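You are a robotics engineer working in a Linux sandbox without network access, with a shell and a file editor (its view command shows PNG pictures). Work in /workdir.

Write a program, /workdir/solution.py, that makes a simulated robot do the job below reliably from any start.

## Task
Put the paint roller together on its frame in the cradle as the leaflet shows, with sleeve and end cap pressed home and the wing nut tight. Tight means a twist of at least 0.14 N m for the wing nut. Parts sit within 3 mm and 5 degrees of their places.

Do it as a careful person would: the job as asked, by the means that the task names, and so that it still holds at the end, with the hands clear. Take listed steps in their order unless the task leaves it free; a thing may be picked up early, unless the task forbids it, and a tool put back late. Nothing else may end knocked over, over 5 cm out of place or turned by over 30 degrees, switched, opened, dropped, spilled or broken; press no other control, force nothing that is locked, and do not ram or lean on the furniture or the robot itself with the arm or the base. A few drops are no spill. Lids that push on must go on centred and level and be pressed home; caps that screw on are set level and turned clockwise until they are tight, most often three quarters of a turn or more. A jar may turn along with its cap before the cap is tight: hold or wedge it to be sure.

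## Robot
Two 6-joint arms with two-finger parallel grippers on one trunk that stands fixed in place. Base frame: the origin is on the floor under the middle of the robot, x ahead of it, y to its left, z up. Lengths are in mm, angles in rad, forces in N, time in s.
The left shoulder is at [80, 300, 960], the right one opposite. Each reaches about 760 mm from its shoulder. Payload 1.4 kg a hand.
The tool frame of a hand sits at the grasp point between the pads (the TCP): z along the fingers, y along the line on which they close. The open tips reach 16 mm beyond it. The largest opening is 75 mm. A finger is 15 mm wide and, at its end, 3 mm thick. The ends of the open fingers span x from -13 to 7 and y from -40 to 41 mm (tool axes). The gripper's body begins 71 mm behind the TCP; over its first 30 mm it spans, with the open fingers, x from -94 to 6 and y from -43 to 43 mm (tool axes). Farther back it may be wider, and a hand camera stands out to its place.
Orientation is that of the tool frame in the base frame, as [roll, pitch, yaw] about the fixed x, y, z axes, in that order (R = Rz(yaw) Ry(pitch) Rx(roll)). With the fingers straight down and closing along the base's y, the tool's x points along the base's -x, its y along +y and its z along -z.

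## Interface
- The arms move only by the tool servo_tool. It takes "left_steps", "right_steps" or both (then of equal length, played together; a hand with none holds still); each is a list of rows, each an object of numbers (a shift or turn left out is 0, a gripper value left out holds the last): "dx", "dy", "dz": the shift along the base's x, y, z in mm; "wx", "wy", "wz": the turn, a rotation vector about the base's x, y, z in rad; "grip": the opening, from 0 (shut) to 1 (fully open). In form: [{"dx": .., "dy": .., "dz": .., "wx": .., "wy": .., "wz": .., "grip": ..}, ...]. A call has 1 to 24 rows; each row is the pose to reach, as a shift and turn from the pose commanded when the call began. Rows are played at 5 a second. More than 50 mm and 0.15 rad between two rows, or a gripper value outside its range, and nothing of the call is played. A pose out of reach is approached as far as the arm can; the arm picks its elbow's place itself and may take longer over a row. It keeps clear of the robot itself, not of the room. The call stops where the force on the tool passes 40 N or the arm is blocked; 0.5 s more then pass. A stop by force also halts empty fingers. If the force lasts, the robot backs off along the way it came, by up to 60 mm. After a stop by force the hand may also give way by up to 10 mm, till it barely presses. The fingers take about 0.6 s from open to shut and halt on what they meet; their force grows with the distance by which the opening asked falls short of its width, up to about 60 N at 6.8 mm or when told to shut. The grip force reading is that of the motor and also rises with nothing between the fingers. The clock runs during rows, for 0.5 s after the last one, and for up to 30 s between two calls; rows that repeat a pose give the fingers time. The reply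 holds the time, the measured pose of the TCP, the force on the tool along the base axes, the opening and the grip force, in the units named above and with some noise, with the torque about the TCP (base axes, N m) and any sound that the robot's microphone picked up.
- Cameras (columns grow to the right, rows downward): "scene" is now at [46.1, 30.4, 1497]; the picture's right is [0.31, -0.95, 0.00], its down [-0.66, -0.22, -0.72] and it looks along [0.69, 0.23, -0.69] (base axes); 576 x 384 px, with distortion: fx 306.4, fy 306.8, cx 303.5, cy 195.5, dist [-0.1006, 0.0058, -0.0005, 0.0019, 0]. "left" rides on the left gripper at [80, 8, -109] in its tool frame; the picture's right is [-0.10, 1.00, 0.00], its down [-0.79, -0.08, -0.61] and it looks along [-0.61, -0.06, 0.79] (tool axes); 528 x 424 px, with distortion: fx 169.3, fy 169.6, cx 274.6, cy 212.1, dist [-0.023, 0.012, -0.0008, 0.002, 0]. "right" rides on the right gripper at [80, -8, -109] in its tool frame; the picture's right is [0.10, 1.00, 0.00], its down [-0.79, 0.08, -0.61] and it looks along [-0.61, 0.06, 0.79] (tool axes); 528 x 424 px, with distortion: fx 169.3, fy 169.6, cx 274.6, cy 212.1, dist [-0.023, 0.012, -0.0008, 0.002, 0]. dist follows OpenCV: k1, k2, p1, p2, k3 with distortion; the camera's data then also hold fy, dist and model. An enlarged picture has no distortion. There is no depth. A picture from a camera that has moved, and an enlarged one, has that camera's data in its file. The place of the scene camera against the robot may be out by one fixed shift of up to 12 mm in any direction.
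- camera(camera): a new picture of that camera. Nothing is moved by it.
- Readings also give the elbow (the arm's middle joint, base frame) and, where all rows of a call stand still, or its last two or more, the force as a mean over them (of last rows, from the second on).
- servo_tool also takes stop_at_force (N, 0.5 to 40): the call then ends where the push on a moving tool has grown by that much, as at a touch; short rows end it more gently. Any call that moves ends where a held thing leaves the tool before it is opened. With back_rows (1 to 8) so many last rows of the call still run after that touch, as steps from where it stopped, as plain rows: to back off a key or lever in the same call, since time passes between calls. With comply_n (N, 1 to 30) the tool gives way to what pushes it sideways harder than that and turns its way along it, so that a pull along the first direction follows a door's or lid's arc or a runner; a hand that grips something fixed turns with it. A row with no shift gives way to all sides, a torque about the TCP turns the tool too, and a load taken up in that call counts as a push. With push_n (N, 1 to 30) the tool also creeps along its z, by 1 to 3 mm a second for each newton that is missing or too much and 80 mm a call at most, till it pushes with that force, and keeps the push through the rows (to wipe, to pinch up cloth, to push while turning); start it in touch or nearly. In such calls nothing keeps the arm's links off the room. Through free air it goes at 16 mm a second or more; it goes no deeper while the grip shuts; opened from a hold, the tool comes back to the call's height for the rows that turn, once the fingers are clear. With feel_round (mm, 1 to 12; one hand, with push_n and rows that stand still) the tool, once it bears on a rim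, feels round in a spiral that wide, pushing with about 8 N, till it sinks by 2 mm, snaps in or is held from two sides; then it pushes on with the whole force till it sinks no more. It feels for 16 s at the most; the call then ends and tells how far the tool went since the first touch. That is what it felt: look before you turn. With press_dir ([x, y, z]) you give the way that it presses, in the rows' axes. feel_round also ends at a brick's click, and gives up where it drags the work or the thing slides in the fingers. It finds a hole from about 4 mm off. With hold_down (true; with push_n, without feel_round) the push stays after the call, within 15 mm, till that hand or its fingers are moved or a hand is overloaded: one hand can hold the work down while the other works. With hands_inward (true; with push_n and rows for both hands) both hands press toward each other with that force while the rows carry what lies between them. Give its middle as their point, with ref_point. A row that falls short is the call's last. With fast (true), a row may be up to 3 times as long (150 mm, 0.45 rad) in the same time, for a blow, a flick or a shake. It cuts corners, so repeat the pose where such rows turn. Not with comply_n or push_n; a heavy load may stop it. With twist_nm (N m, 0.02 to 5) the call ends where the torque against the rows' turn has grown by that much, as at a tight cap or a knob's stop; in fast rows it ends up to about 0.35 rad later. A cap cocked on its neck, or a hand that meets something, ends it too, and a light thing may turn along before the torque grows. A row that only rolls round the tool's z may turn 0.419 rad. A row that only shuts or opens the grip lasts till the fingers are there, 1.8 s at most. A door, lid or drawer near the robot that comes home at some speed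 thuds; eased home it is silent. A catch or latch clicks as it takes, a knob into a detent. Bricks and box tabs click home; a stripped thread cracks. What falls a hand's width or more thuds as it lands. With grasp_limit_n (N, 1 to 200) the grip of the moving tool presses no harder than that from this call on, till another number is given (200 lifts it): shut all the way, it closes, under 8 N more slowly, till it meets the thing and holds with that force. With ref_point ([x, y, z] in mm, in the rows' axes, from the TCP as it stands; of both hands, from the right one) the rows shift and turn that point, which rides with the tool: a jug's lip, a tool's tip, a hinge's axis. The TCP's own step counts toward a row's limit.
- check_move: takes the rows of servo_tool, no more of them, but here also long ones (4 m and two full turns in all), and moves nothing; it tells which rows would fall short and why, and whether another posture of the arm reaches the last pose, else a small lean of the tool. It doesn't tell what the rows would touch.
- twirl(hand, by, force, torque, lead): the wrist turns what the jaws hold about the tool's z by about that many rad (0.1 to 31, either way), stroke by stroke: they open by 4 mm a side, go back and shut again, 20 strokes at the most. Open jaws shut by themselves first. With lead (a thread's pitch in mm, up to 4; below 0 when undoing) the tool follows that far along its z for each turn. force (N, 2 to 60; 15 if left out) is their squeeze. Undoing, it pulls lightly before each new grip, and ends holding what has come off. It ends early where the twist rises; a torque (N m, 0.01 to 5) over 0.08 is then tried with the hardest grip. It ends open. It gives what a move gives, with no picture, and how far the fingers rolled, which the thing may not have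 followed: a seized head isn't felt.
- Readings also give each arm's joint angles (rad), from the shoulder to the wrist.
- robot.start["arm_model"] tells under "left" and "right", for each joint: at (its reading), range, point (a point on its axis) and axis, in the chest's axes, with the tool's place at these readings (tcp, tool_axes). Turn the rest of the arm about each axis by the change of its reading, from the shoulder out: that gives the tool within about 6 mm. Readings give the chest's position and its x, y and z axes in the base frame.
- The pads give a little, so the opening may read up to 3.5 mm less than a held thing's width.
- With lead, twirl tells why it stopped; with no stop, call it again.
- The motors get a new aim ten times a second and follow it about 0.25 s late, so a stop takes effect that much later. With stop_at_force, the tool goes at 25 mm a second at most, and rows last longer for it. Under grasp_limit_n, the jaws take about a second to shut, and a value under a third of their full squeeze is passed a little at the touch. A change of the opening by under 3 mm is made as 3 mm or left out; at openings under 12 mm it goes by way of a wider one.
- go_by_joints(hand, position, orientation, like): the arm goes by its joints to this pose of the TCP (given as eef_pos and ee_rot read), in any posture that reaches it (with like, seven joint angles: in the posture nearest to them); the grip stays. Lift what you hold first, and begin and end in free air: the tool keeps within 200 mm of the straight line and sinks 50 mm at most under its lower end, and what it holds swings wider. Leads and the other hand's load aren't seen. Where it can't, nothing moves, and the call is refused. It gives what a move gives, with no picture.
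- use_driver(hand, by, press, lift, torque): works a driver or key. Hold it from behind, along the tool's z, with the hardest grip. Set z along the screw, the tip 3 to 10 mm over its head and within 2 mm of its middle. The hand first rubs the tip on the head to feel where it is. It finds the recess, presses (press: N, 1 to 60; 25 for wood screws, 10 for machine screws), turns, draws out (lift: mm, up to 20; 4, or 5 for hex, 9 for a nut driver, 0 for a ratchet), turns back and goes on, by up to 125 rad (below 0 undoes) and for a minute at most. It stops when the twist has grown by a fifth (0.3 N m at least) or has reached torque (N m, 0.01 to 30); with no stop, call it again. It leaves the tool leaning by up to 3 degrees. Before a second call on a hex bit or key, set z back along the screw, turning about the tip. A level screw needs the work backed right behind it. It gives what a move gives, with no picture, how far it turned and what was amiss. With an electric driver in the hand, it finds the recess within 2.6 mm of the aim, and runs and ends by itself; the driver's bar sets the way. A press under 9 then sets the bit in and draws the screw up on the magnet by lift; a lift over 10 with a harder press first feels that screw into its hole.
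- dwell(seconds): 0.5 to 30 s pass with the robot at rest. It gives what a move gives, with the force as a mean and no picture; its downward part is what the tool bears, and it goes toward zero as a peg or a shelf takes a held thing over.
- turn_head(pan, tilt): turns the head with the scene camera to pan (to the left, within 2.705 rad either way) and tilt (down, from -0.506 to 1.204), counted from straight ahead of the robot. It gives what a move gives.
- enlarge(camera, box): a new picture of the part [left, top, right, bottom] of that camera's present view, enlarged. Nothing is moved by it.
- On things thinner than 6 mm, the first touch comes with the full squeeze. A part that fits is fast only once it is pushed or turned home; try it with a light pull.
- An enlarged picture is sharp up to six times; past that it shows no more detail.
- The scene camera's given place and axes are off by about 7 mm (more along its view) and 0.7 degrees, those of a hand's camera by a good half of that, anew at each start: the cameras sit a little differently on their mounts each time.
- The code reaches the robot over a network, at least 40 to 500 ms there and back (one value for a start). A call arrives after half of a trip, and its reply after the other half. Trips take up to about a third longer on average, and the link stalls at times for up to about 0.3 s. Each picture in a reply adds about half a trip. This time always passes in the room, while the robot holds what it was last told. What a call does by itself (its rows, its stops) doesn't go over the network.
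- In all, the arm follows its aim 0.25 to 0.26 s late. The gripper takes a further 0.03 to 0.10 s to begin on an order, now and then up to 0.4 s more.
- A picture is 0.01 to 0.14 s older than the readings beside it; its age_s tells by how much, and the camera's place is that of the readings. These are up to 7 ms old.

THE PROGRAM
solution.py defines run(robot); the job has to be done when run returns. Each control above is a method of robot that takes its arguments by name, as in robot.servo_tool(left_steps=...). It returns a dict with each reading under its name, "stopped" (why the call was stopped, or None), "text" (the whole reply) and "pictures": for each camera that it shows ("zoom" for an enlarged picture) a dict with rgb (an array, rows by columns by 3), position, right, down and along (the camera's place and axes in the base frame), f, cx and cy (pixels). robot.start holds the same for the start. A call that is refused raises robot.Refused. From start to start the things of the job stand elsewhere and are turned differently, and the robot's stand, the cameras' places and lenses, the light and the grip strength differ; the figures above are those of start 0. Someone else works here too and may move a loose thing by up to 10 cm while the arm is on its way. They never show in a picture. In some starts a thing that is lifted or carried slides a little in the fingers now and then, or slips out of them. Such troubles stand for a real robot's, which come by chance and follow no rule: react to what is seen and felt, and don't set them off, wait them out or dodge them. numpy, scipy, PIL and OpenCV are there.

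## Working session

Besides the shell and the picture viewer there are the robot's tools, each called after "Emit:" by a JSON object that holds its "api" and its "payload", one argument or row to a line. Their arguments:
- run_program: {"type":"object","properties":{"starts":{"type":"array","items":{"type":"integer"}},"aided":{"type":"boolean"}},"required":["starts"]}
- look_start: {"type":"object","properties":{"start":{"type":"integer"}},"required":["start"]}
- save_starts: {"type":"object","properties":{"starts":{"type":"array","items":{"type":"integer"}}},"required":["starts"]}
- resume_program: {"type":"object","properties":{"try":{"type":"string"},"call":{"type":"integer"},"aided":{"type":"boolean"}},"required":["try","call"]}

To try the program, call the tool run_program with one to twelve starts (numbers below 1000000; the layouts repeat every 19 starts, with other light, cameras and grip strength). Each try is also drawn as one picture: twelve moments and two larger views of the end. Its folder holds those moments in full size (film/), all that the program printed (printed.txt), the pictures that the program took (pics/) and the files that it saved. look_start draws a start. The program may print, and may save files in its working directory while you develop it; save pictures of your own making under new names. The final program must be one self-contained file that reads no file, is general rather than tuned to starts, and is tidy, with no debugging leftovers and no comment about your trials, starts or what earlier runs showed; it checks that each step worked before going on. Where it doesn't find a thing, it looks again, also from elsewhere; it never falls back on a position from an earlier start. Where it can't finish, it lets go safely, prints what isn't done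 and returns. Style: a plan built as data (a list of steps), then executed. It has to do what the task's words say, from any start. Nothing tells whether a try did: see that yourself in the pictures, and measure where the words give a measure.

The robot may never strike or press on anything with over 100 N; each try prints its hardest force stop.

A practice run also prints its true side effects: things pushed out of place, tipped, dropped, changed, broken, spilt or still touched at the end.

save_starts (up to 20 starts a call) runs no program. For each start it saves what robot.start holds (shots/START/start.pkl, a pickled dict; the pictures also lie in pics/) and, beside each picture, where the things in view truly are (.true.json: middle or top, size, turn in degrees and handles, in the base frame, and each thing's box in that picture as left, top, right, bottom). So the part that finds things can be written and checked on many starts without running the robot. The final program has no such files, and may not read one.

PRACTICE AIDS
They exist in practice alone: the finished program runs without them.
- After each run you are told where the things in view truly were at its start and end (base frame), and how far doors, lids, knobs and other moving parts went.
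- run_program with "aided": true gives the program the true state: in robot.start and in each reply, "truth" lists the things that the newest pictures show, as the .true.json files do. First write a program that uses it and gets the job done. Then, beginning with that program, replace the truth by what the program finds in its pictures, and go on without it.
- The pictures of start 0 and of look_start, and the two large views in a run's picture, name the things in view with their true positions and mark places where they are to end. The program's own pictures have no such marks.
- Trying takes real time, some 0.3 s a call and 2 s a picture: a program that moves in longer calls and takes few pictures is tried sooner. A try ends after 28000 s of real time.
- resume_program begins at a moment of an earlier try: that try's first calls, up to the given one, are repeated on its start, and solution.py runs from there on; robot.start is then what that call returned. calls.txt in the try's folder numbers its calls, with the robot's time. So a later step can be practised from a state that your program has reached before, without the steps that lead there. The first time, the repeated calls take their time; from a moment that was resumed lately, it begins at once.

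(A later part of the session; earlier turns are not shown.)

Emit:
{"api": "run_program", "payload": {
  "starts": [19,20,21,22,24,28,29,30,31,32,33,34],
  "aided": true
}}

```text
start 19: the program ran to its end; ended at 1369 s after 760 calls; force stops 0; side effects: none; picture: runs/044_start19/film.png
truly, at the start (base frame, mm): roller hub middle [463.0, -45.0, 752.0], turned -159.0 degrees; spacer tube middle [452.0, 207.0, 776.0], turned 96.0 degrees; brass bush middle [500.0, -109.0, 744.0], turned 44.0 degrees; roller sleeve middle [603.0, 357.0, 768.0], turned 129.0 degrees; roller end cap middle [505.0, 101.0, 753.0], turned -31.0 degrees; wing nut middle [597.0, -27.0, 749.0], turned 149.0 degrees; paint stirring stick middle [548.0, -590.0, 912.0], turned -93.0 degrees; roller frame middle [660.0, -7.0, 846.0], turned -90.0 degrees
truly, at the end (base frame, mm): roller hub middle [660.0, 96.0, 805.0], turned -140.0 degrees; brass bush middle [660.0, 96.0, 920.0], turned 64.0 degrees; roller sleeve middle [660.0, 96.0, 853.0], turned 71.0 degrees; roller end cap middle [660.0, 96.0, 902.0], turned -57.0 degrees; wing nut middle [660.0, 95.0, 936.0], turned 125.0 degrees; paint stirring stick middle [548.0, -590.0, 912.0], turned -93.0 degrees
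mount: the bush isn't down on the axle
The roller is assembled and its wing nut is tight.
calls 760 pics 285 clock 1366.7 real 1874

start 20: the program ran to its end; ended at 424 s after 272 calls; force stops 0; side effects: none; picture: runs/044_start20/film.png
truly, at the start (base frame, mm): roller hub middle [501.0, 89.0, 752.0], turned 46.0 degrees; spacer tube middle [515.0, 360.0, 776.0], turned 132.0 degrees; brass bush middle [498.0, -17.0, 744.0], turned 103.0 degrees; roller sleeve middle [475.0, 237.0, 768.0], turned 65.0 degrees; roller end cap middle [539.0, -135.0, 753.0], turned -18.0 degrees; wing nut middle [384.0, -145.0, 749.0], turned 72.0 degrees; paint stirring stick middle [498.0, -590.0, 912.0], turned -93.0 degrees; roller frame middle [610.0, -7.0, 846.0], turned -90.0 degrees; paint roller leaflet middle [779.0, 137.0, 873.0], turned -92.0 degrees
truly, at the end (base frame, mm): roller hub middle [610.0, 95.0, 805.0], turned 56.0 degrees; spacer tube middle [610.0, 95.0, 853.0], turned 89.0 degrees; brass bush middle [498.0, -17.0, 744.0], turned 103.0 degrees; roller sleeve middle [430.0, 113.0, 790.0], turned 56.0 degrees; roller end cap middle [428.0, 114.0, 846.0], turned -26.0 degrees; wing nut middle [384.0, -145.0, 749.0], turned 72.0 degrees; paint stirring stick middle [498.0, -590.0, 912.0], turned -93.0 degrees
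truly, parts that move: desk fan speed dial turns from 0 (shut) to 120 (open) degrees: 0 at the start, 0 to 0 on the way, 0 at the end
find_top: the end cap and the sleeve aren't where they should be
find_top: the end cap isn't where it was
find_top: the end cap isn't where it was
find_top: the end cap isn't where it was
find_top: the end cap isn't where it was
Not done: find_top
Not done: mount sleeve
Not done: press sleeve
Not done: mount end cap
Not done: press end cap
Not done: mount bush
Not done: mount wing nut
Not done: tighten
Not done: inspect
calls 272 pics 101 clock 423.5 real 731

start 21: the program ran to its end; ended at 995 s after 591 calls; force stops 0; side effects: none; picture: runs/044_start21/film.png
truly, at the start (base frame, mm): roller hub middle [500.0, 86.0, 752.0], turned -103.0 degrees; spacer tube middle [629.0, 37.0, 776.0], turned 171.0 degrees; brass bush middle [440.0, -352.0, 744.0], turned -63.0 degrees; roller sleeve middle [526.0, 299.0, 768.0], turned -39.0 degrees; roller end cap middle [407.0, 116.0, 753.0], turned -95.0 degrees; wing nut middle [406.0, -122.0, 749.0], turned 159.0 degrees; roller frame middle [560.0, -107.0, 846.0], turned -90.0 degrees; desk fan speed dial middle [687.0, -592.0, 957.0], turned to 0.0 degrees (shut 0.0, open 120.0)
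truly, at the end (base frame, mm): roller hub middle [560.0, -4.0, 805.0], turned -103.0 degrees; brass bush middle [561.0, -4.0, 921.0], turned -24.0 degrees; roller sleeve middle [560.0, -4.0, 853.0], turned -112.0 degrees; roller end cap middle [561.0, -4.0, 903.0], turned -81.0 degrees; wing nut middle [560.0, -5.0, 936.0], turned 120.0 degrees; roller frame middle [560.0, -107.0, 846.0], turned -90.0 degrees; paint stirring stick middle [448.0, -690.0, 912.0], turned -93.0 degrees
truly, parts that move: desk fan speed dial turns from 0 (shut) to 120 (open) degrees: 0 at the start, 0 to 0 on the way, 0 at the end; top left paint counter drawer slides from 0 (shut) to 475 (open) mm: 0 at the start, 0 to 0 on the way, 0 at the end; second left paint counter drawer slides from 0 (shut) to 475 (open) mm: 0 at the start, 0 to 0 on the way, 0 at the end
mount: the end cap has moved
The roller is assembled and its wing nut is tight.
calls 591 pics 227 clock 993.0 real 1415

start 22: the program ran to its end; ended at 588 s after 319 calls; force stops 0; side effects: pr sleeve on the floor; picture: runs/044_start22/film.png
truly, at the start (base frame, mm): roller hub middle [508.0, 154.0, 752.0], turned -104.0 degrees; spacer tube middle [478.0, 230.0, 776.0], turned -55.0 degrees; brass bush middle [495.0, -22.0, 744.0], turned 39.0 degrees; roller sleeve middle [620.0, 377.0, 768.0], turned 106.0 degrees; roller end cap middle [553.0, 252.0, 753.0], turned -20.0 degrees; wing nut middle [453.0, 65.0, 749.0], turned -125.0 degrees; paint stirring stick middle [498.0, -590.0, 912.0], turned -93.0 degrees; roller frame middle [610.0, -7.0, 846.0], turned -90.0 degrees; paint roller leaflet middle [795.0, 90.0, 873.0], turned -93.0 degrees
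truly, at the end (base frame, mm): roller hub middle [610.0, 95.0, 805.0], turned -139.0 degrees; spacer tube middle [609.0, 95.0, 853.0], turned -71.0 degrees; brass bush middle [495.0, -22.0, 744.0], turned 39.0 degrees; roller end cap middle [553.0, 252.0, 753.0], turned -20.0 degrees; wing nut middle [453.0, 65.0, 749.0], turned -125.0 degrees; paint stirring stick middle [498.0, -590.0, 912.0], turned -93.0 degrees
truly, parts that move: desk fan speed dial turns from 0 (shut) to 120 (open) degrees: 0 at the start, 0 to 0 on the way, 0 at the end; desk fan vanes turns from 0 (shut) to 180 (open) degrees: 0 at the start, 0 to 0 on the way, 0 at the end; top left paint counter drawer slides from 0 (shut) to 475 (open) mm: 0 at the start, 0 to 0 on the way, 0 at the end
find_top: the sleeve isn't where it was
find_top: there is no clear way for the left arm
find_top: the sleeve isn't where it was
find_top: the sleeve isn't seen
find_top: the sleeve isn't seen
Not done: find_top
Not done: mount sleeve
Not done: press sleeve
Not done: mount end cap
Not done: press end cap
Not done: mount bush
Not done: mount wing nut
Not done: tighten
Not done: inspect
calls 319 pics 172 clock 588.4 real 924

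start 24: the program ran to its end; ended at 383 s after 195 calls; force stops 0; side effects: none; picture: runs/044_start24/film.png
truly, at the start (base frame, mm): roller hub middle [542.0, 243.0, 752.0], turned -74.0 degrees; spacer tube middle [555.0, 123.0, 776.0], turned -132.0 degrees; brass bush middle [493.0, -376.0, 744.0], turned 124.0 degrees; roller sleeve middle [690.0, -32.0, 768.0], turned 166.0 degrees; roller end cap middle [478.0, -168.0, 753.0], turned -143.0 degrees; wing nut middle [508.0, -291.0, 749.0], turned 107.0 degrees; roller frame middle [610.0, -157.0, 846.0], turned -90.0 degrees
truly, at the end (base frame, mm): roller hub middle [610.0, -55.0, 805.0], turned -119.0 degrees; spacer tube middle [610.0, -55.0, 853.0], turned -145.0 degrees; brass bush middle [493.0, -376.0, 744.0], turned 124.0 degrees; roller sleeve middle [707.0, -13.0, 768.0], turned -21.0 degrees; roller end cap middle [478.0, -168.0, 753.0], turned -143.0 degrees; wing nut middle [508.0, -291.0, 749.0], turned 107.0 degrees; roller frame middle [610.0, -157.0, 846.0], turned -90.0 degrees
find_top: the sleeve has moved
find_top: no hand can get at the sleeve
find_top: no hand can get at the sleeve
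find_top: no hand can get at the sleeve
find_top: no hand can get at the sleeve
Not done: find_top
Not done: mount sleeve
Not done: press sleeve
Not done: mount end cap
Not done: press end cap
Not done: mount bush
Not done: mount wing nut
Not done: tighten
Not done: inspect
calls 195 pics 87 clock 361.2 real 739

start 28: the program ran to its end; ended at 1074 s after 653 calls; force stops 0; side effects: none; picture: runs/044_start28/film.png
truly, at the start (base frame, mm): roller hub middle [459.0, 145.0, 752.0], turned -13.0 degrees; spacer tube middle [456.0, 203.0, 776.0], turned 14.0 degrees; brass bush middle [436.0, -111.0, 744.0], turned -87.0 degrees; roller sleeve middle [493.0, 303.0, 768.0], turned 6.0 degrees; roller end cap middle [502.0, -79.0, 753.0], turned 72.0 degrees; wing nut middle [511.0, 27.0, 749.0], turned -76.0 degrees; paint stirring stick middle [498.0, -540.0, 912.0], turned -93.0 degrees; roller frame middle [610.0, 43.0, 846.0], turned -90.0 degrees; top left paint counter drawer middle [626.0, -560.0, 779.0], slid to 0.0 (shut 0.0, open 475.0); paint roller leaflet middle [830.0, 264.0, 873.0], turned -86.0 degrees
truly, at the end (base frame, mm): roller hub middle [610.0, 145.0, 805.0], turned -49.0 degrees; spacer tube middle [610.0, 145.0, 853.0], turned 18.0 degrees; brass bush middle [610.0, 145.0, 920.0], turned -42.0 degrees; roller sleeve middle [610.0, 145.0, 853.0], turned 177.0 degrees; roller end cap middle [610.0, 145.0, 902.0], turned 102.0 degrees; wing nut middle [610.0, 145.0, 936.0], turned 129.0 degrees; paint stirring stick middle [498.0, -540.0, 912.0], turned -93.0 degrees
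truly, parts that move: top left paint counter drawer slides from 0 (shut) to 475 (open) mm: 0 at the start, 0 to 0 on the way, 0 at the end
The roller is assembled and its wing nut is tight.
calls 653 pics 236 clock 1072.6 real 1535

start 29: the program ran to its end; ended at 1218 s after 692 calls; force stops 0; side effects: none; picture: runs/044_start29/film.png
truly, at the start (base frame, mm): roller hub middle [558.0, 362.0, 752.0], turned -166.0 degrees; spacer tube middle [572.0, 230.0, 776.0], turned 134.0 degrees; brass bush middle [513.0, 166.0, 744.0], turned -178.0 degrees; roller sleeve middle [637.0, 324.0, 768.0], turned 8.0 degrees; roller end cap middle [493.0, -58.0, 753.0], turned 105.0 degrees; wing nut middle [374.0, 131.0, 749.0], turned -86.0 degrees; paint stirring stick middle [498.0, -540.0, 912.0], turned -93.0 degrees; roller frame middle [610.0, 43.0, 846.0], turned -90.0 degrees; top left paint counter drawer middle [626.0, -560.0, 779.0], slid to 0.0 (shut 0.0, open 475.0)
truly, at the end (base frame, mm): roller hub middle [610.0, 146.0, 805.0], turned 177.0 degrees; spacer tube middle [610.0, 146.0, 853.0], turned 130.0 degrees; brass bush middle [610.0, 146.0, 920.0], turned -162.0 degrees; roller sleeve middle [610.0, 146.0, 853.0], turned 86.0 degrees; roller end cap middle [610.0, 146.0, 902.0], turned 38.0 degrees; wing nut middle [610.0, 145.0, 936.0], turned 130.0 degrees; paint stirring stick middle [498.0, -540.0, 912.0], turned -93.0 degrees
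truly, parts that move: top left paint counter drawer slides from 0 (shut) to 475 (open) mm: 0 at the start, 0 to 0 on the way, 0 at the end
find_top: the sleeve has moved
find_top: the sleeve isn't where it was
find_top: the sleeve isn't where it was
find_top: the sleeve isn't where it was
The roller is assembled and its wing nut is tight.
calls 692 pics 243 clock 1215.3 real 1625

start 30: the program ran to its end; ended at 810 s after 550 calls; force stops 0; side effects: none; picture: runs/044_start30/film.png
truly, at the start (base frame, mm): roller hub middle [445.0, 103.0, 752.0], turned -52.0 degrees; spacer tube middle [577.0, 375.0, 776.0], turned -83.0 degrees; brass bush middle [524.0, 163.0, 744.0], turned 123.0 degrees; roller sleeve middle [552.0, 260.0, 768.0], turned -21.0 degrees; roller end cap middle [439.0, -41.0, 753.0], turned 114.0 degrees; wing nut middle [529.0, -67.0, 749.0], turned -1.0 degrees; paint stirring stick middle [498.0, -590.0, 912.0], turned -93.0 degrees; roller frame middle [610.0, -7.0, 846.0], turned -90.0 degrees
truly, at the end (base frame, mm): roller hub middle [610.0, 95.0, 805.0], turned -43.0 degrees; spacer tube middle [610.0, 95.0, 853.0], turned -117.0 degrees; brass bush middle [610.0, 95.0, 920.0], turned 124.0 degrees; roller sleeve middle [610.0, 95.0, 853.0], turned -2.0 degrees; roller end cap middle [610.0, 95.0, 902.0], turned 140.0 degrees; wing nut middle [437.0, 12.0, 750.0], turned -91.0 degrees; paint stirring stick middle [498.0, -590.0, 912.0], turned -93.0 degrees
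mount: there is no clear way for the right arm
mount: stopped in row 24 (right hand): the arm was blocked; the commanded pose is now the measured one
mount: stopped in row 6 (right hand): the held thing left the tool; the commanded pose is now the measured one
mount: the hold on the wing nut doesn't suit the axle
mount: the hold on the wing nut doesn't suit the axle
Not done: mount wing nut
Not done: tighten
Not done: inspect
calls 550 pics 222 clock 810.3 real 1160

start 31: the program ran to its end; ended at 490 s after 284 calls; force stops 0; side effects: none; picture: runs/044_start31/film.png
truly, at the start (base frame, mm): roller hub middle [543.0, 191.0, 752.0], turned 159.0 degrees; spacer tube middle [405.0, -122.0, 776.0], turned -15.0 degrees; brass bush middle [584.0, 55.0, 744.0], turned -179.0 degrees; roller sleeve middle [347.0, 230.0, 768.0], turned 1.0 degrees; roller end cap middle [379.0, 57.0, 753.0], turned -82.0 degrees; wing nut middle [358.0, 136.0, 749.0], turned 97.0 degrees; roller frame middle [510.0, -7.0, 846.0], turned -90.0 degrees; paint stirring stick middle [398.0, -590.0, 912.0], turned -93.0 degrees; paint roller leaflet middle [737.0, 64.0, 873.0], turned -83.0 degrees; desk fan speed dial middle [637.0, -492.0, 957.0], turned to 0.0 degrees (shut 0.0, open 120.0); top left paint counter drawer middle [526.0, -610.0, 779.0], slid to 0.0 (shut 0.0, open 475.0)
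truly, at the end (base frame, mm): roller hub middle [510.0, 95.0, 805.0], turned 174.0 degrees; spacer tube middle [510.0, 95.0, 853.0], turned -5.0 degrees; brass bush middle [584.0, 55.0, 744.0], turned -179.0 degrees; roller sleeve middle [428.0, 282.0, 790.0], turned -177.0 degrees; roller end cap middle [337.0, -18.0, 753.0], turned -83.0 degrees; wing nut middle [358.0, 136.0, 749.0], turned 97.0 degrees; paint stirring stick middle [398.0, -590.0, 912.0], turned -93.0 degrees; roller frame middle [510.0, -7.0, 846.0], turned -90.0 degrees; desk fan speed dial middle [637.0, -492.0, 957.0], turned to 0.0 degrees (shut 0.0, open 120.0)
truly, parts that move: desk fan speed dial turns from 0 (shut) to 120 (open) degrees: 0 at the start, 0 to 0 on the way, 0 at the end; top left paint counter drawer slides from 0 (shut) to 475 (open) mm: 0 at the start, 0 to 0 on the way, 0 at the end
find_top: the hold on the end cap doesn't suit the sleeve
find_top: the hold on the end cap doesn't suit the sleeve
find_top: the hold on the end cap doesn't suit the sleeve
find_top: the hold on the end cap doesn't suit the sleeve
find_top: the hold on the end cap doesn't suit the sleeve
Not done: find_top
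Not done: mount sleeve
Not done: press sleeve
Not done: mount end cap
Not done: press end cap
Not done: mount bush
Not done: mount wing nut
Not done: tighten
Not done: inspect
calls 284 pics 119 clock 489.7 real 836

start 32: the program ran to its end; ended at 432 s after 227 calls; force stops 0; side effects: none; picture: runs/044_start32/film.png
truly, at the start (base frame, mm): roller hub middle [324.0, -154.0, 752.0], turned 106.0 degrees; spacer tube middle [589.0, 93.0, 776.0], turned -59.0 degrees; brass bush middle [413.0, -57.0, 744.0], turned 25.0 degrees; roller sleeve middle [461.0, 225.0, 768.0], turned -79.0 degrees; roller end cap middle [343.0, -35.0, 753.0], turned 61.0 degrees; wing nut middle [464.0, -387.0, 749.0], turned 142.0 degrees; roller frame middle [510.0, -157.0, 846.0], turned -90.0 degrees; desk fan speed dial middle [637.0, -642.0, 957.0], turned to 0.0 degrees (shut 0.0, open 120.0); paint stirring stick middle [398.0, -740.0, 912.0], turned -93.0 degrees
truly, at the end (base frame, mm): roller hub middle [511.0, -55.0, 805.0], turned 125.0 degrees; spacer tube middle [510.0, -55.0, 853.0], turned -80.0 degrees; brass bush middle [413.0, -57.0, 744.0], turned 25.0 degrees; roller sleeve middle [423.0, 122.0, 790.0], turned -113.0 degrees; roller end cap middle [331.0, -173.0, 753.0], turned 49.0 degrees; wing nut middle [464.0, -387.0, 749.0], turned 142.0 degrees; roller frame middle [510.0, -157.0, 846.0], turned -90.0 degrees
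truly, parts that move: desk fan speed dial turns from 0 (shut) to 120 (open) degrees: 0 at the start, 0 to 0 on the way, 0 at the end
mount: there is no clear way for the left arm
mount: there is no clear way for the left arm
mount: there is no clear way for the left arm
mount: there is no clear way for the left arm
mount: there is no clear way for the left arm
Not done: mount sleeve
Not done: press sleeve
Not done: mount end cap
Not done: press end cap
Not done: mount bush
Not done: mount wing nut
Not done: tighten
Not done: inspect
calls 227 pics 91 clock 402.3 real 785

start 33: the program ran to its end; ended at 205 s after 125 calls; force stops 0; side effects: none; picture: runs/044_start33/film.png
truly, at the start (base frame, mm): roller hub middle [389.0, 49.0, 752.0], turned 48.0 degrees; spacer tube middle [642.0, -48.0, 776.0], turned -101.0 degrees; brass bush middle [438.0, -251.0, 744.0], turned -134.0 degrees; roller sleeve middle [611.0, 156.0, 768.0], turned 36.0 degrees; roller end cap middle [494.0, 254.0, 753.0], turned -12.0 degrees; wing nut middle [508.0, 24.0, 749.0], turned 96.0 degrees; roller frame middle [560.0, -57.0, 846.0], turned -90.0 degrees; paint stirring stick middle [448.0, -640.0, 912.0], turned -93.0 degrees; desk fan speed dial middle [687.0, -542.0, 957.0], turned to 0.0 degrees (shut 0.0, open 120.0); top left paint counter drawer middle [576.0, -660.0, 779.0], slid to 0.0 (shut 0.0, open 475.0); desk fan middle [753.0, -518.0, 1109.0], turned -70.0 degrees
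truly, at the end (base frame, mm): roller hub middle [561.0, 45.0, 805.0], turned 62.0 degrees; spacer tube middle [642.0, -48.0, 776.0], turned -101.0 degrees; brass bush middle [438.0, -251.0, 744.0], turned -134.0 degrees; roller sleeve middle [611.0, 156.0, 768.0], turned 36.0 degrees; roller end cap middle [494.0, 254.0, 753.0], turned -12.0 degrees; wing nut middle [508.0, 24.0, 749.0], turned 96.0 degrees; paint stirring stick middle [448.0, -640.0, 912.0], turned -93.0 degrees; roller frame middle [560.0, -57.0, 846.0], turned -90.0 degrees
truly, parts that move: desk fan speed dial turns from 0 (shut) to 120 (open) degrees: 0 at the start, 0 to 0 on the way, 0 at the end; top left paint counter drawer slides from 0 (shut) to 475 (open) mm: 0 at the start, 0 to 0 on the way, 0 at the end
mount: no hand can get at the spacer tube
mount: no hand can get at the spacer tube
mount: no hand can get at the spacer tube
mount: no hand can get at the spacer tube
mount: no hand can get at the spacer tube
Not done: mount spacer tube
Not done: find_top
Not done: mount sleeve
Not done: press sleeve
Not done: mount end cap
Not done: press end cap
Not done: mount bush
Not done: mount wing nut
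Not done: tighten
Not done: inspect
calls 125 pics 84 clock 188.7 real 487

start 34: the program ran to its end; ended at 1774 s after 1019 calls; force stops 1, the hardest at 69 N; side effects: none; picture: runs/044_start34/film.png
truly, at the start (base frame, mm): roller hub middle [504.0, 219.0, 752.0], turned -134.0 degrees; spacer tube middle [500.0, -2.0, 776.0], turned 77.0 degrees; brass bush middle [491.0, -214.0, 744.0], turned -156.0 degrees; roller sleeve middle [505.0, 100.0, 768.0], turned 154.0 degrees; roller end cap middle [484.0, -127.0, 753.0], turned 61.0 degrees; wing nut middle [515.0, -57.0, 749.0], turned -169.0 degrees; roller frame middle [610.0, -157.0, 846.0], turned -90.0 degrees
truly, at the end (base frame, mm): roller hub middle [609.0, -52.0, 806.0], turned -160.0 degrees; brass bush middle [605.0, -35.0, 921.0], turned -141.0 degrees; roller sleeve middle [608.0, -45.0, 854.0], turned -119.0 degrees; roller end cap middle [606.0, -38.0, 904.0], turned 81.0 degrees; wing nut middle [605.0, -33.0, 936.0], turned 109.0 degrees; roller frame middle [608.0, -147.0, 861.0], turned -90.0 degrees
truly, parts that move: desk fan speed dial turns from 0 (shut) to 120 (open) degrees: 0 at the start, 0 to 0 on the way, 0 at the end; desk fan vanes turns from 0 (shut) to 180 (open) degrees: 0 at the start, 0 to 0 on the way, 0 at the end
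find_top: the end cap and the sleeve aren't where they should be
tighten: stopped in row 15 (left hand): the force on the tool passed its limit at 69 N (the readings are from after the stop); the commanded pose is now the measured one
tighten: the wing nut isn't seen on the axle
tighten: the wing nut isn't seen
tighten: no hand can get at the wing nut
tighten: the wing nut isn't seen
Not done: tighten
Not done: inspect
calls 1019 pics 381 clock 1774.3 real 2317
```

```bash
cd /workdir && cat t13.out && grep -h "PROUD" runs/044_*/notes.txt; for s in 19 21 28 29 30 34; do echo == $s; grep -E "HEARD|TROUBLE|STOP" runs/044_start$s/notes.txt; done
```

```text
0 [660.  93.]: hub l0 b52 m0.37 +0.20 drop0 1s | spac l0 b56 m0.55 +0.20 drop0 3s | slee l0 b136 m0.52 STAGE 180 3s | end  l0 b52 m0.48 +0.19 drop3 1s | bush l0 b48 m0.38 +0.04 drop3 8s | wing l4 b136 m0.10 STAGE 90 11s | 
1 [610.  93.]: hub l0 b48 m0.55 +0.20 drop0 1s | spac l0 b48 m0.55 +0.20 drop0 3s | slee l0 b88 m0.54 +0.20 drop0 2s | end  l0 b48 m0.50 +0.19 drop3 1s | bush l0 b44 m0.39 +0.19 drop3 1s | wing r0 b88 m0.40 +0.20 drop0 1s | 
2 [560.  -7.]: hub r0 b48 m0.55 +0.20 drop0 3s | spac l0 b48 m0.53 +0.20 drop0 6s | slee l0 b88 m0.51 +0.20 drop0 2s | end  r0 b44 m0.55 +0.19 drop3 1s | bush r0 b40 m0.38 +0.20 drop0 0s | wing r0 b88 m0.40 +0.20 drop0 1s | 
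3 [610.  93.]: hub l0 b48 m0.52 +0.20 drop0 10s | spac l0 b48 m0.55 +0.20 drop0 18s | slee l0 b-40 m0.52 STAGE 0 16s | end  l0 b44 m0.55 +0.19 drop3 3s | bush l0 b44 m0.38 +0.19 drop3 11s | wing l0 b-92 m0.42 STAGE 90 12s | 
4 [560. 143.]: hub l0 b48 m0.54 +0.19 drop0 10s | spac l0 b36 m0.55 +0.19 drop0 36s | slee l0 b84 m0.51 +0.19 drop0 25s | end  l0 b32 m0.55 +0.19 drop0 10s | bush l0 b28 m0.39 +0.19 drop0 16s | wing r0 b88 m0.38 +0.20 drop0 5s | 
5 [610. -57.]: hub l0 b8 m0.55 STAGE 0 7s | spac r0 b48 m0.55 +0.20 drop0 11s | slee l4 b60 m-0.08 STAGE 0 89s | end  r0 b48 m0.55 +0.18 drop3 2s | bush r0 b44 m0.38 +0.18 drop3 1s | wing r1 b100 m0.37 +0.10 drop0 1s | 
6 [560.  43.]: hub l0 b48 m0.51 +0.19 drop0 1s | spac r0 b52 m0.55 +0.20 drop0 9s | slee l0 b88 m0.53 +0.19 drop0 2s | end  r0 b48 m0.55 +0.19 drop3 2s | bush l0 b36 m0.39 +0.19 drop0 1s | wing l0 b-92 m0.41 STAGE 90 2s | 
7 [610.  43.]: hub l0 b48 m0.36 +0.20 drop0 0s | spac l0 b52 m0.55 +0.20 drop0 3s | slee l0 b88 m0.50 +0.20 drop0 3s | end  l0 b48 m0.55 +0.19 drop3 3s | bush l0 b48 m0.38 +0.19 drop3 7s | wing r0 b104 m0.29 +0.17 drop0 1s | 
8 [560.  -7.]: hub r0 b48 m0.55 +0.20 drop0 4s | spac r0 b44 m0.55 +0.20 drop0 25s | slee l0 b88 m0.49 +0.20 drop0 4s | end  l0 b48 m0.54 +0.18 drop3 2s | bush r0 b40 m0.39 +0.20 drop0 5s | wing r0 b88 m0.37 +0.20 drop0 3s | 
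9 [610. 143.]: hub l0 b48 m0.49 +0.17 drop7 2s | spac l0 b44 m0.55 +0.20 drop0 6s | slee l0 b88 m0.51 +0.20 drop0 7s | end  l0 b40 m0.55 +0.20 drop0 8s | bush l0 b40 m0.39 +0.20 drop0 1s | wing r0 b-68 m0.36 STAGE 90 4s | 
10 [610. 143.]: hub l0 b48 m0.55 +0.20 drop0 1s | spac l0 b44 m0.55 +0.20 drop0 13s | slee l0 b64 m0.25 +0.20 drop0 2s | end  l0 b40 m0.55 +0.20 drop0 9s | bush l0 b40 m0.39 +0.20 drop0 6s | wing l0 b-92 m0.40 STAGE 90 3s | 
11 [610.  93.]: hub l0 b48 m0.55 +0.20 drop0 1s | spac l0 b48 m0.55 +0.20 drop0 4s | slee l0 b88 m0.50 +0.20 drop0 11s | end  l0 b44 m0.55 +0.19 drop3 2s | bush l0 b44 m0.39 +0.19 drop3 2s | wing r0 b64 m0.21 +0.20 drop0 1s | 
12 [510.  93.]: hub l0 b48 m0.52 +0.20 drop0 2s | spac l0 b28 m0.55 +0.20 drop0 21s | slee l0 b80 m0.51 +0.20 drop0 14s | end  l0 b28 m0.55 +0.20 drop0 5s | bush FAIL | wing l0 b104 m0.37 STAGE 90 2s | 
13 [510. -57.]: hub l0 b48 m0.55 +0.20 drop0 1s | spac l0 b44 m0.55 +0.20 drop0 7s | slee l0 b88 m0.54 +0.20 drop0 2s | end  l0 b40 m0.55 +0.20 drop0 3s | bush r0 b32 m0.39 +0.20 drop0 9s | wing r4 b116 m0.10 STAGE 90 21s | 
14 [560.  43.]: hub l0 b48 m0.55 +0.19 drop0 4s | spac r2 b40 m0.07 STAGE 0 50s | slee l0 b-52 m0.52 STAGE 0 20s | end  l0 b40 m0.55 +0.19 drop0 3s | bush r0 b48 m0.38 +0.19 drop3 1s | wing r2 b128 m0.22 STAGE 90 2s | 
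15 [610. -57.]: hub r0 b52 m0.27 +0.20 drop0 1s | spac r0 b48 m0.55 +0.20 drop0 8s | slee l0 b88 m0.51 +0.20 drop0 4s | end  r0 b48 m0.55 +0.18 drop3 2s | bush r0 b44 m0.38 +0.18 drop3 3s | wing l0 b-52 m0.33 STAGE 90 4s | 
16 [560.  -7.]: hub l0 b48 m0.55 +0.20 drop0 1s | spac r0 b44 m0.55 +0.20 drop0 42s | slee l0 b140 m0.50 STAGE 180 7s | end  r0 b44 m0.55 +0.19 drop3 2s | bush r0 b40 m0.38 +0.20 drop0 8s | wing r0 b-80 m0.30 STAGE 90 35s | 
17 [560.  -7.]: hub r0 b48 m0.55 +0.20 drop0 3s | spac l0 b48 m0.55 +0.20 drop0 20s | slee l0 b88 m0.54 +0.20 drop0 1s | end  r0 b44 m0.55 +0.19 drop3 1s | bush r0 b40 m0.39 +0.20 drop0 5s | wing r0 b128 m0.35 STAGE 90 4s | 
18 [560.  -7.]: hub r0 b48 m0.55 +0.20 drop0 4s | spac l0 b48 m0.55 +0.20 drop0 1s | slee l0 b88 m0.51 +0.20 drop0 4s | end  r0 b44 m0.55 +0.19 drop3 1s | bush r0 b40 m0.39 +0.20 drop0 1s | wing r0 b-100 m0.34 STAGE 90 7s | 
[226 t381]    PROUD 1.73 [-0.2   0.   87.73] [0.08 0.1 ] truth tilt 0
[185 t296]    PROUD 1.43 [ 0.09  0.01 87.43] [-0.02 -0.05] truth tilt 0
[200 t315]    PROUD 1.54 [ 0.    0.12 87.54] [0.15 0.16] truth tilt 0
[252 t436]    PROUD 1.44 [-0.08  0.1  87.44] [-0.04  0.  ] truth tilt 0
[174 t276]    PROUD 0.16 [ 0.42 -0.16 86.16] [-0.04 -0.11] truth tilt 180
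[194 t341]    PROUD -0.16 [-0.26 -0.49 85.84] [-0.12 -0.34] truth tilt 180
[297 t448]    PROUD 0.07 [-0.12 -0.32 86.07] [ 0.06 -0.04] truth tilt 180
== 19
[315 t518] HEARD snap
[400 t632] HEARD snap
[450 t708] TROUBLE the bush isn't down on the axle
== 21
[263 t411] HEARD snap
[276 t432] TROUBLE the end cap has moved
[325 t502] HEARD snap
== 28
[287 t431] HEARD snap
[349 t505] HEARD snap
[631 t1042] STOP stopped in row 11 (left hand): the held thing left the tool; the commanded pose is now the measured one
== 29
[127 t230] TROUBLE the sleeve has moved
[133 t245] TROUBLE the sleeve isn't where it was
[139 t261] TROUBLE the sleeve isn't where it was
[145 t277] TROUBLE the sleeve isn't where it was
[337 t562] HEARD snap
[399 t642] HEARD snap
[669 t1181] STOP stopped in row 12 (left hand): the held thing left the tool; the commanded pose is now the measured one
== 30
[284 t431] HEARD snap
[347 t504] HEARD snap
[421 t598] TROUBLE there is no clear way for the right arm
[452 t664] STOP stopped in row 24 (right hand): the arm was blocked; the commanded pose is now the measured one
[452 t664] TROUBLE stopped in row 24 (right hand): the arm was blocked; the commanded pose is now the measured one
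[485 t715] STOP stopped in row 6 (right hand): the held thing left the tool; the commanded pose is now the measured one
[485 t715] TROUBLE stopped in row 6 (right hand): the held thing left the tool; the commanded pose is now the measured one
[514 t755] TROUBLE the hold on the wing nut doesn't suit the axle
[539 t794] TROUBLE the hold on the wing nut doesn't suit the axle
== 34
[239 t369] TROUBLE the end cap and the sleeve aren't where they should be
[420 t632] HEARD snap
[511 t750] HEARD snap
[795 t1290] STOP stopped in row 11 (left hand): the held thing left the tool; the commanded pose is now the measured one
[842 t1369] STOP stopped in row 15 (left hand): the force on the tool passed its limit at 69 N (the readings are from after the stop); the commanded pose is now the measured one
[842 t1369] TROUBLE stopped in row 15 (left hand): the force on the tool passed its limit at 69 N (the readings are from after the stop); the commanded pose is now the measured one
[849 t1382] TROUBLE the wing nut isn't seen on the axle
[934 t1580] TROUBLE the wing nut isn't seen
[939 t1580] TROUBLE no hand can get at the wing nut
[1019 t1774] TROUBLE the wing nut isn't seen
```

```bash
cd /workdir && sed -n '/find_top/,$p' runs/044_start20/notes.txt | head -70
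```

```text
[171 t259] > find_top ()
[171 t259] > stand (sleeve)
[171 t259] > survey ()
[174 t269] > survey ()
[175 t269]     choose = (l/60/136,T[428. 264. 768.],None)
[175 t269] > pick (sleeve,l/60/136,T[428. 264. 768.])
[189 t292]    held [ 1.09 -0.43  1.   -0.13  0.42  0.36] w 55.60
[189 t292] > set_down (sleeve,T[433. 114. 840.])
[199 t309] > survey ()
[202 t313] > survey ()
[203 t313]     choose = (l/24/48,T[ 542. -132.  740.],None)
[203 t313] > pick (end cap,l/24/48,T[ 542. -132.  740.])
[217 t336]    held [-0.07  0.08  1.16  0.22  1.95  0.45] w 43.20
[217 t336] > try_cap ()
[221 t344]   unseen end cap left
[249 t372]   unseen end cap left
[249 t372] TROUBLE the end cap and the sleeve aren't where they should be
[249 t372] > recover ()
[252 t382] > find_top ()
[252 t382] > stand (sleeve)
[252 t382] > survey ()
[253 t382] > survey ()
[254 t382]     choose = (l/24/72,T[431. 116. 830.],None)
[254 t382] > pick (end cap,l/24/72,T[431. 116. 830.])
[256 t388]   unseen end cap left
[256 t388] TROUBLE the end cap isn't where it was
[256 t388] > recover ()
[257 t392] > find_top ()
[257 t392] > stand (sleeve)
[257 t392] > survey ()
[258 t392] > survey ()
[259 t392]     choose = (l/24/68,T[432. 116. 831.],None)
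[259 t392] > pick (end cap,l/24/68,T[432. 116. 831.])
[261 t398]   unseen end cap left
[261 t398] TROUBLE the end cap isn't where it was
[261 t398] > recover ()
[262 t403] > find_top ()
[262 t403] > stand (sleeve)
[262 t403] > survey ()
[263 t403] > survey ()
[264 t403]     choose = (l/24/68,T[432. 116. 831.],None)
[264 t403] > pick (end cap,l/24/68,T[432. 116. 831.])
[266 t409]   unseen end cap left
[266 t409] TROUBLE the end cap isn't where it was
[266 t409] > recover ()
[267 t413] > find_top ()
[267 t413] > stand (sleeve)
[267 t413] > survey ()
[268 t413] > survey ()
[269 t413]     choose = (l/24/68,T[433. 115. 831.],None)
[269 t413] > pick (end cap,l/24/68,T[433. 115. 831.])
[271 t419]   unseen end cap left
[271 t419] TROUBLE the end cap isn't where it was
[271 t419] > recover ()
```

```bash
cd /workdir && cat show.py && python3 show.py 'runs/044_start20' '218-256' v/m1.png 5 0.6
```

```text
"""show.py 'runs/012_*' 'tagregex or n1-n2,n3' out cols scale [slice]"""
import sys,pickle,re,glob
from PIL import Image, ImageDraw
def sheet(ims,out,cols=3,scale=1.0):
    w=int(max(i.width for _,i in ims)*scale);h=int(max(i.height for _,i in ims)*scale)
    W=Image.new('RGB',(w*cols,h*((len(ims)+cols-1)//cols)))
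    for k,(t,im) in enumerate(ims):
        if scale!=1: im=im.resize((int(im.width*scale),int(im.height*scale)),Image.LANCZOS)
        ImageDraw.Draw(im).text((3,3),t,fill=(255,0,255))
        W.paste(im,((k%cols)*w,(k//cols)*h))
    W.save(out)
def load(r):
    L=pickle.load(open(r+'/log.pkl','rb')); return L['log'] if isinstance(L,dict) else L
def drawn(r,e,marks=True):
    im=Image.fromarray(list(e['pictures'].values())[0]['rgb']); d=ImageDraw.Draw(im); t=f"{r.split('start')[-1]}: {e['n']} {e['tag']} {e['args']['camera']}"
    for f in e.get('fits',[]):
        t+=f"\n{f['name']} {f['support']:.2f} {f['merit']:.2f}"
        for (u,v),g in zip(f['px'],f['good']):
            if marks: d.rectangle([u-.5,v-.5,u+.5,v+.5],fill=(0,255,0) if g else (255,0,0))
    return t,im
if __name__=='__main__':
    sel=sys.argv[2]
    ok=(lambda e:any(int(p.split('-')[0])<=e['n']<=int(p.split('-')[-1]) for p in sel.split(','))) if sel[0].isdigit() else (lambda e:re.fullmatch(sel,e['tag']+' '+e['args']['camera']))
    a=sys.argv[6] if len(sys.argv)>6 else ':'
    ims=[drawn(r,e,len(sys.argv)<8) for r in sorted(glob.glob(sys.argv[1])) for e in eval('L[%s]'%a,dict(L=[e for e in load(r) if e['pictures'] and ok(e)]))]
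    sheet(ims,sys.argv[3],int(sys.argv[4]),float(sys.argv[5]))
```

View /workdir/v/m1.png

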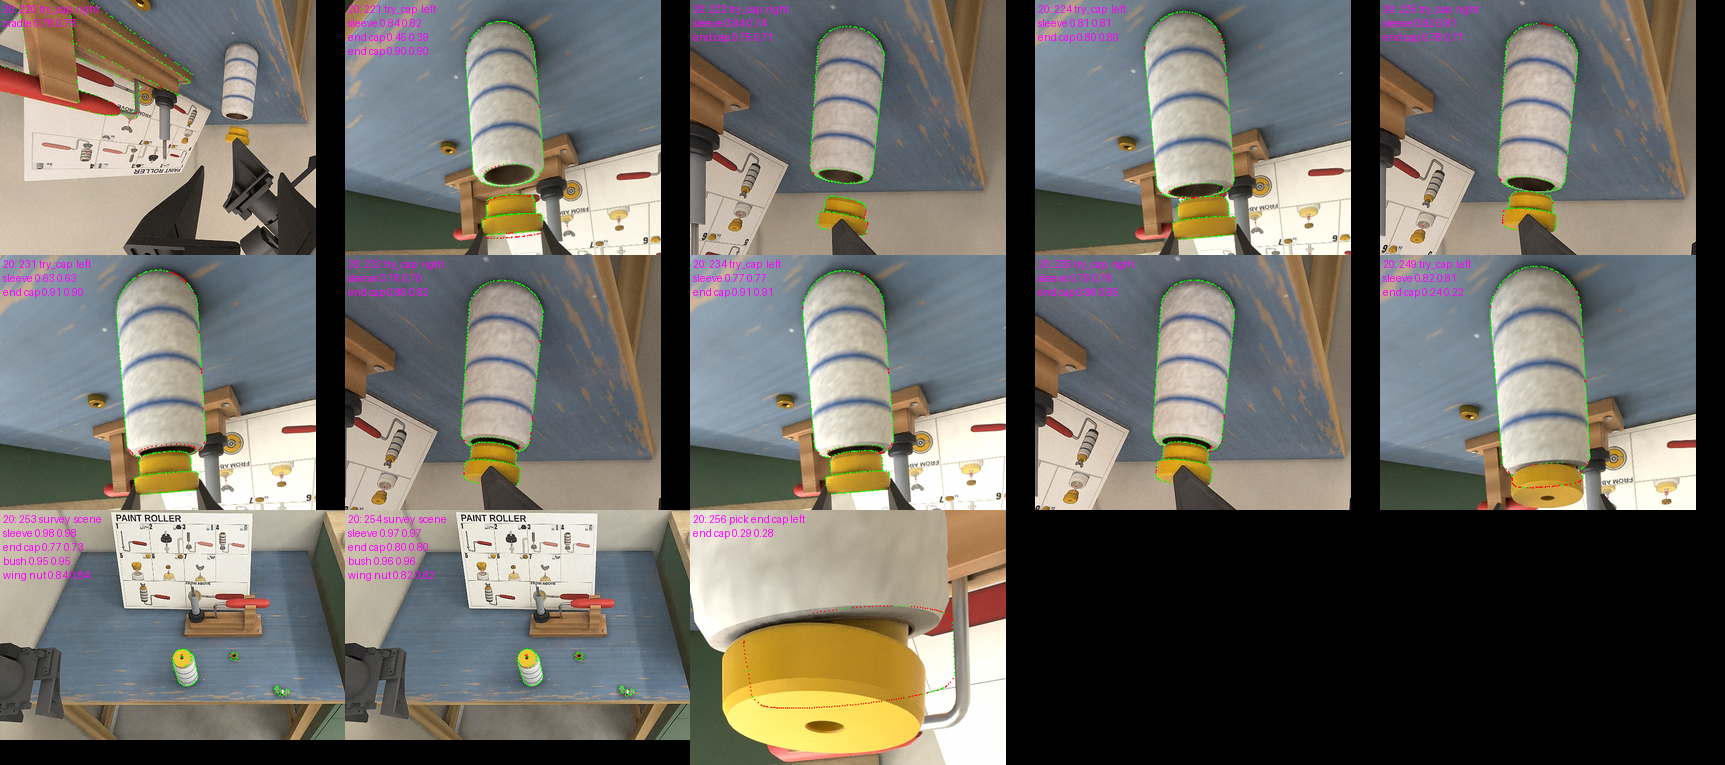

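```bash
cd /workdir && cat t24.py; python3 t24.py 044_start20 233 249 left; sed -n '/try_cap/,/PROUD/p' runs/044_start34/notes.txt | head -40
```

```text
from lib import *
run,a,b,hand=sys.argv[1],int(sys.argv[2]),int(sys.argv[3]),sys.argv[4]
w,D=world_at(run,a); arm=w.arms[hand]
def Q(e): arm.read(e); return arm.q.copy()
prev=None; paim=None
for e in D['log']:
    if 'left_eef_pos' not in e: continue
    if e['n']>b: break
    q=Q(e)
    if e['n']>=a and e['name']=='servo_tool' and hand+'_steps' in e['args']:
        rows=e['args'][hand+'_steps']; S=arm.tool(paim)
        A=[arm.solve(pose(S[:3,3]+[r['dx'],r['dy'],r['dz']],rot([r['wx'],r['wy'],r['wz']])@S[:3,:3])) for r in rows]
        print(e['n'],len(rows),'kick',((A[0]-prev)*1e3).round(0),'end',((A[-1]-prev)*1e3).round(1),'moved',((q-prev)*1e3).round(1))
    prev=q
    if e['name']=='servo_tool': paim=e['aim'][hand]
print(q/DEG)
233 3 kick [  0.  -0.  -0.  -0. -36.  24.] end [ 0.4 -0.1 -0.3 -0.1 -4.2  1.7] moved [ 1.1 -0.7  0.6 -0.2 -6.   7.2]
236 3 kick [  0.  79.  -0. -38. -32. -40.] end [ 0.1 10.5 -0.2 -5.3 -2.4 -5.9] moved [ -0.5  38.4   0.4 -13.2  -4.4 -12.1]
237 3 kick [  0. -66.   0. -29. -30. -27.] end [ 0.  -5.5  0.  -2.9 -1.6 -1.6] moved [  1.2 -21.3   1.6 -10.   -1.   -5.9]
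238 3 kick [ 0. 57. -0. 29.  0. 19.] end [0.  3.6 0.  1.6 0.  0.9] moved [ -0.7   7.   -0.2 -14.2   0.3   5.6]
239 3 kick [  0.   0.   0.  54. -30. -25.] end [-0.   0.   0.   8.6 -0.9 -1.8] moved [-0.7  0.2 -0.2  0.  -1.8 -1.8]
240 3 kick [ -0.  -0.   0.  61. -28.  -0.] end [ 0.  -0.   0.   8.7 -0.4  0. ] moved [-0.6 -0.3 -0.3  0.7 -2.1 -0.2]
241 3 kick [ 0. 50.  0. 61.  0. -0.] end [-0.   1.5 -0.   7.2 -0.  -0. ] moved [ 1.7 -0.1 -1.1  1.9  1.5  0.5]
242 3 kick [  0.  54.   0.  66.   0. -29.] end [ 0.   1.5  0.   7.4  0.  -2.5] moved [-0.6 -0.7  0.1  0.4 -1.  -1.8]
243 3 kick [  0.  58.  -0.  72.  -0. -28.] end [ 0.   1.8  0.   7.2  0.  -1.3] moved [-2.2  0.6  0.2 -0.3 -0.2 -0. ]
244 3 kick [  0.  59.   0.  78. -31.   0.] end [ 0.   1.6  0.   7.  -1.6  0. ] moved [-1.5 -0.8 -0.6  2.5 -1.8 -0. ]
245 5 kick [  1.  33.   0.  43. -17.   0.] end [ 0.   1.9  0.   6.4 -2.3 -0. ] moved [ 1.8  2.4 -1.9 -0.5 -1.6  1.2]
246 3 kick [ -0.   0.   0.  93.  -0. -32.] end [ 0.   0.   0.   9.1  0.  -1.8] moved [-0.3  0.1  0.6 -0.  -0.  -2.5]
247 3 kick [-0. -0.  0. 98. -0. -0.] end [-0.  -0.   0.   8.5 -0.  -0. ] moved [ 2.3 -1.4 -0.   2.7  1.9 -0.5]
248 3 kick [ 0.  0.  0. -0.  0.  0.] end [ 0.  0.  0. -0.  0.  0.] moved [ 0.7  0.   0.6 -2.2 -0.8  0.9]
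[-30.42   4.64 128.94 -14.41  -5.63   0.36]
[234 t362] > try_cap ()
[239 t369]   unseen sleeve left
[239 t369] TROUBLE the end cap and the sleeve aren't where they should be
[239 t369] > recover ()
[241 t374] > put_back (end cap)
[242 t374] > set_down (end cap,T[ 435. -330.  740.])
[253 t398] > find_top ()
[253 t398] > stand (sleeve)
[253 t398] > survey ()
[255 t398] > survey ()
[256 t398]     choose = (r/24/48,T[ 437. -332.  740.],None)
[256 t398] > pick (end cap,r/24/48,T[ 437. -332.  740.])
[272 t420]    held [ 0.32 -0.02 -0.35 -0.33 -0.18 -0.7 ] w 43.70
[272 t420] > try_cap ()
[297 t448]    PROUD 0.07 [-0.12 -0.32 86.07] [ 0.06 -0.04] truth tilt 180
```

```bash
cd /workdir && for s in 22 24; do echo == $s; sed -n '/find_top/,$p' runs/044_start$s/notes.txt | head -60; done
```

```text
== 22
[121 t202] > find_top ()
[121 t202] > stand (sleeve)
[121 t202] > survey ()
[124 t212] > survey ()
[125 t212]     choose = (l/60/136,T[582. 367. 768.],None)
[125 t212] > pick (sleeve,l/60/136,T[582. 367. 768.])
[127 t220]   unseen sleeve left
[127 t220] TROUBLE the sleeve isn't where it was
[127 t220] > recover ()
[129 t226] > find_top ()
[129 t226] > stand (sleeve)
[129 t226] > survey ()
[130 t226]   unseen sleeve scene
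[131 t226]   unseen sleeve scene
[132 t226] > survey ()
[133 t226]     choose = (l/60/-44,T[764. 425. 768.],None)
[133 t226] > pick (sleeve,l/60/-44,T[764. 425. 768.])
[153 t257]    held [-1.9  -1.73 -2.63 -1.11  0.29 -0.46] w 54.70
[153 t257] > set_down (sleeve,T[ 441. -132.  740.])
[153 t257] TROUBLE there is no clear way for the left arm
[153 t257] > recover ()
[154 t261] > put_back (sleeve)
[155 t261] > set_down (sleeve,T[ 441. -132.  740.])
[155 t261] TROUBLE there is no clear way for the left arm
[155 t261] > recover ()
[156 t267] > put_back (sleeve)
[157 t267] > set_down (sleeve,T[ 441. -132.  740.])
[157 t267] TROUBLE there is no clear way for the left arm
[157 t267] > recover ()
[158 t273] > put_back (sleeve)
[159 t273] > set_down (sleeve,T[ 441. -132.  740.])
[159 t273] TROUBLE there is no clear way for the left arm
[159 t273] > recover ()
[160 t279] > put_back (sleeve)
[161 t279] > set_down (sleeve,T[ 441. -132.  740.])
[161 t279] TROUBLE there is no clear way for the left arm
[161 t279] > recover ()
[162 t285] > put_back (sleeve)
[163 t285] > set_down (sleeve,T[ 441. -132.  740.])
[163 t285] TROUBLE there is no clear way for the left arm
[163 t285] > find_top ()
[163 t285] > stand (sleeve)
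[163 t285] > survey ()
[165 t295] > survey ()
[166 t295]     choose = (l/60/144,T[ 210.  320. 1025.],None)
[166 t295] > pick (sleeve,l/60/144,T[ 210.  320. 1025.])
[167 t302] HEARD thud
[168 t302]   unseen sleeve left
[168 t302] TROUBLE the sleeve isn't where it was
[168 t302] > recover ()
[173 t311] > find_top ()
[173 t311] > stand (sleeve)
[173 t311] > survey ()
[185 t311]   unseen sleeve scene
[185 t311] > search (sleeve)
[246 t452] TROUBLE the sleeve isn't seen
[246 t452] > recover ()
[246 t452] > find_top ()
[246 t452] > stand (sleeve)
[246 t452] > survey ()
== 24
[159 t286] > find_top ()
[159 t286] > stand (sleeve)
[159 t286] > survey ()
[162 t298] > survey ()
[163 t298]     choose = (l/92*/60,T[678. -76. 768.],T[430.   8. 740.])
[163 t298] > pick (sleeve,l/92*/60,T[678. -76. 768.])
[179 t351]   unseen sleeve left
[179 t351] TROUBLE the sleeve has moved
[179 t351] > recover ()
[182 t361] > find_top ()
[182 t361] > stand (sleeve)
[182 t361] > survey ()
[183 t361]   unseen sleeve scene
[184 t361]   unseen sleeve scene
[185 t361] > survey ()
[186 t361]     ease = -1
[186 t361] TROUBLE no hand can get at the sleeve
[186 t361] > recover ()
[186 t361] > find_top ()
[186 t361] > stand (sleeve)
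[186 t361] > survey ()
[188 t361] > survey ()
[189 t361]     ease = -1
[189 t361] TROUBLE no hand can get at the sleeve
[189 t361] > recover ()
[189 t361] > find_top ()
[189 t361] > stand (sleeve)
[189 t361] > survey ()
[191 t361] > survey ()
[192 t361]     ease = -1
[192 t361] TROUBLE no hand can get at the sleeve
[192 t361] > recover ()
[192 t361] > find_top ()
[192 t361] > stand (sleeve)
[192 t361] > survey ()
[194 t361] > survey ()
[195 t361]     ease = -1
[195 t361] TROUBLE no hand can get at the sleeve
[195 t361] > recover ()
```

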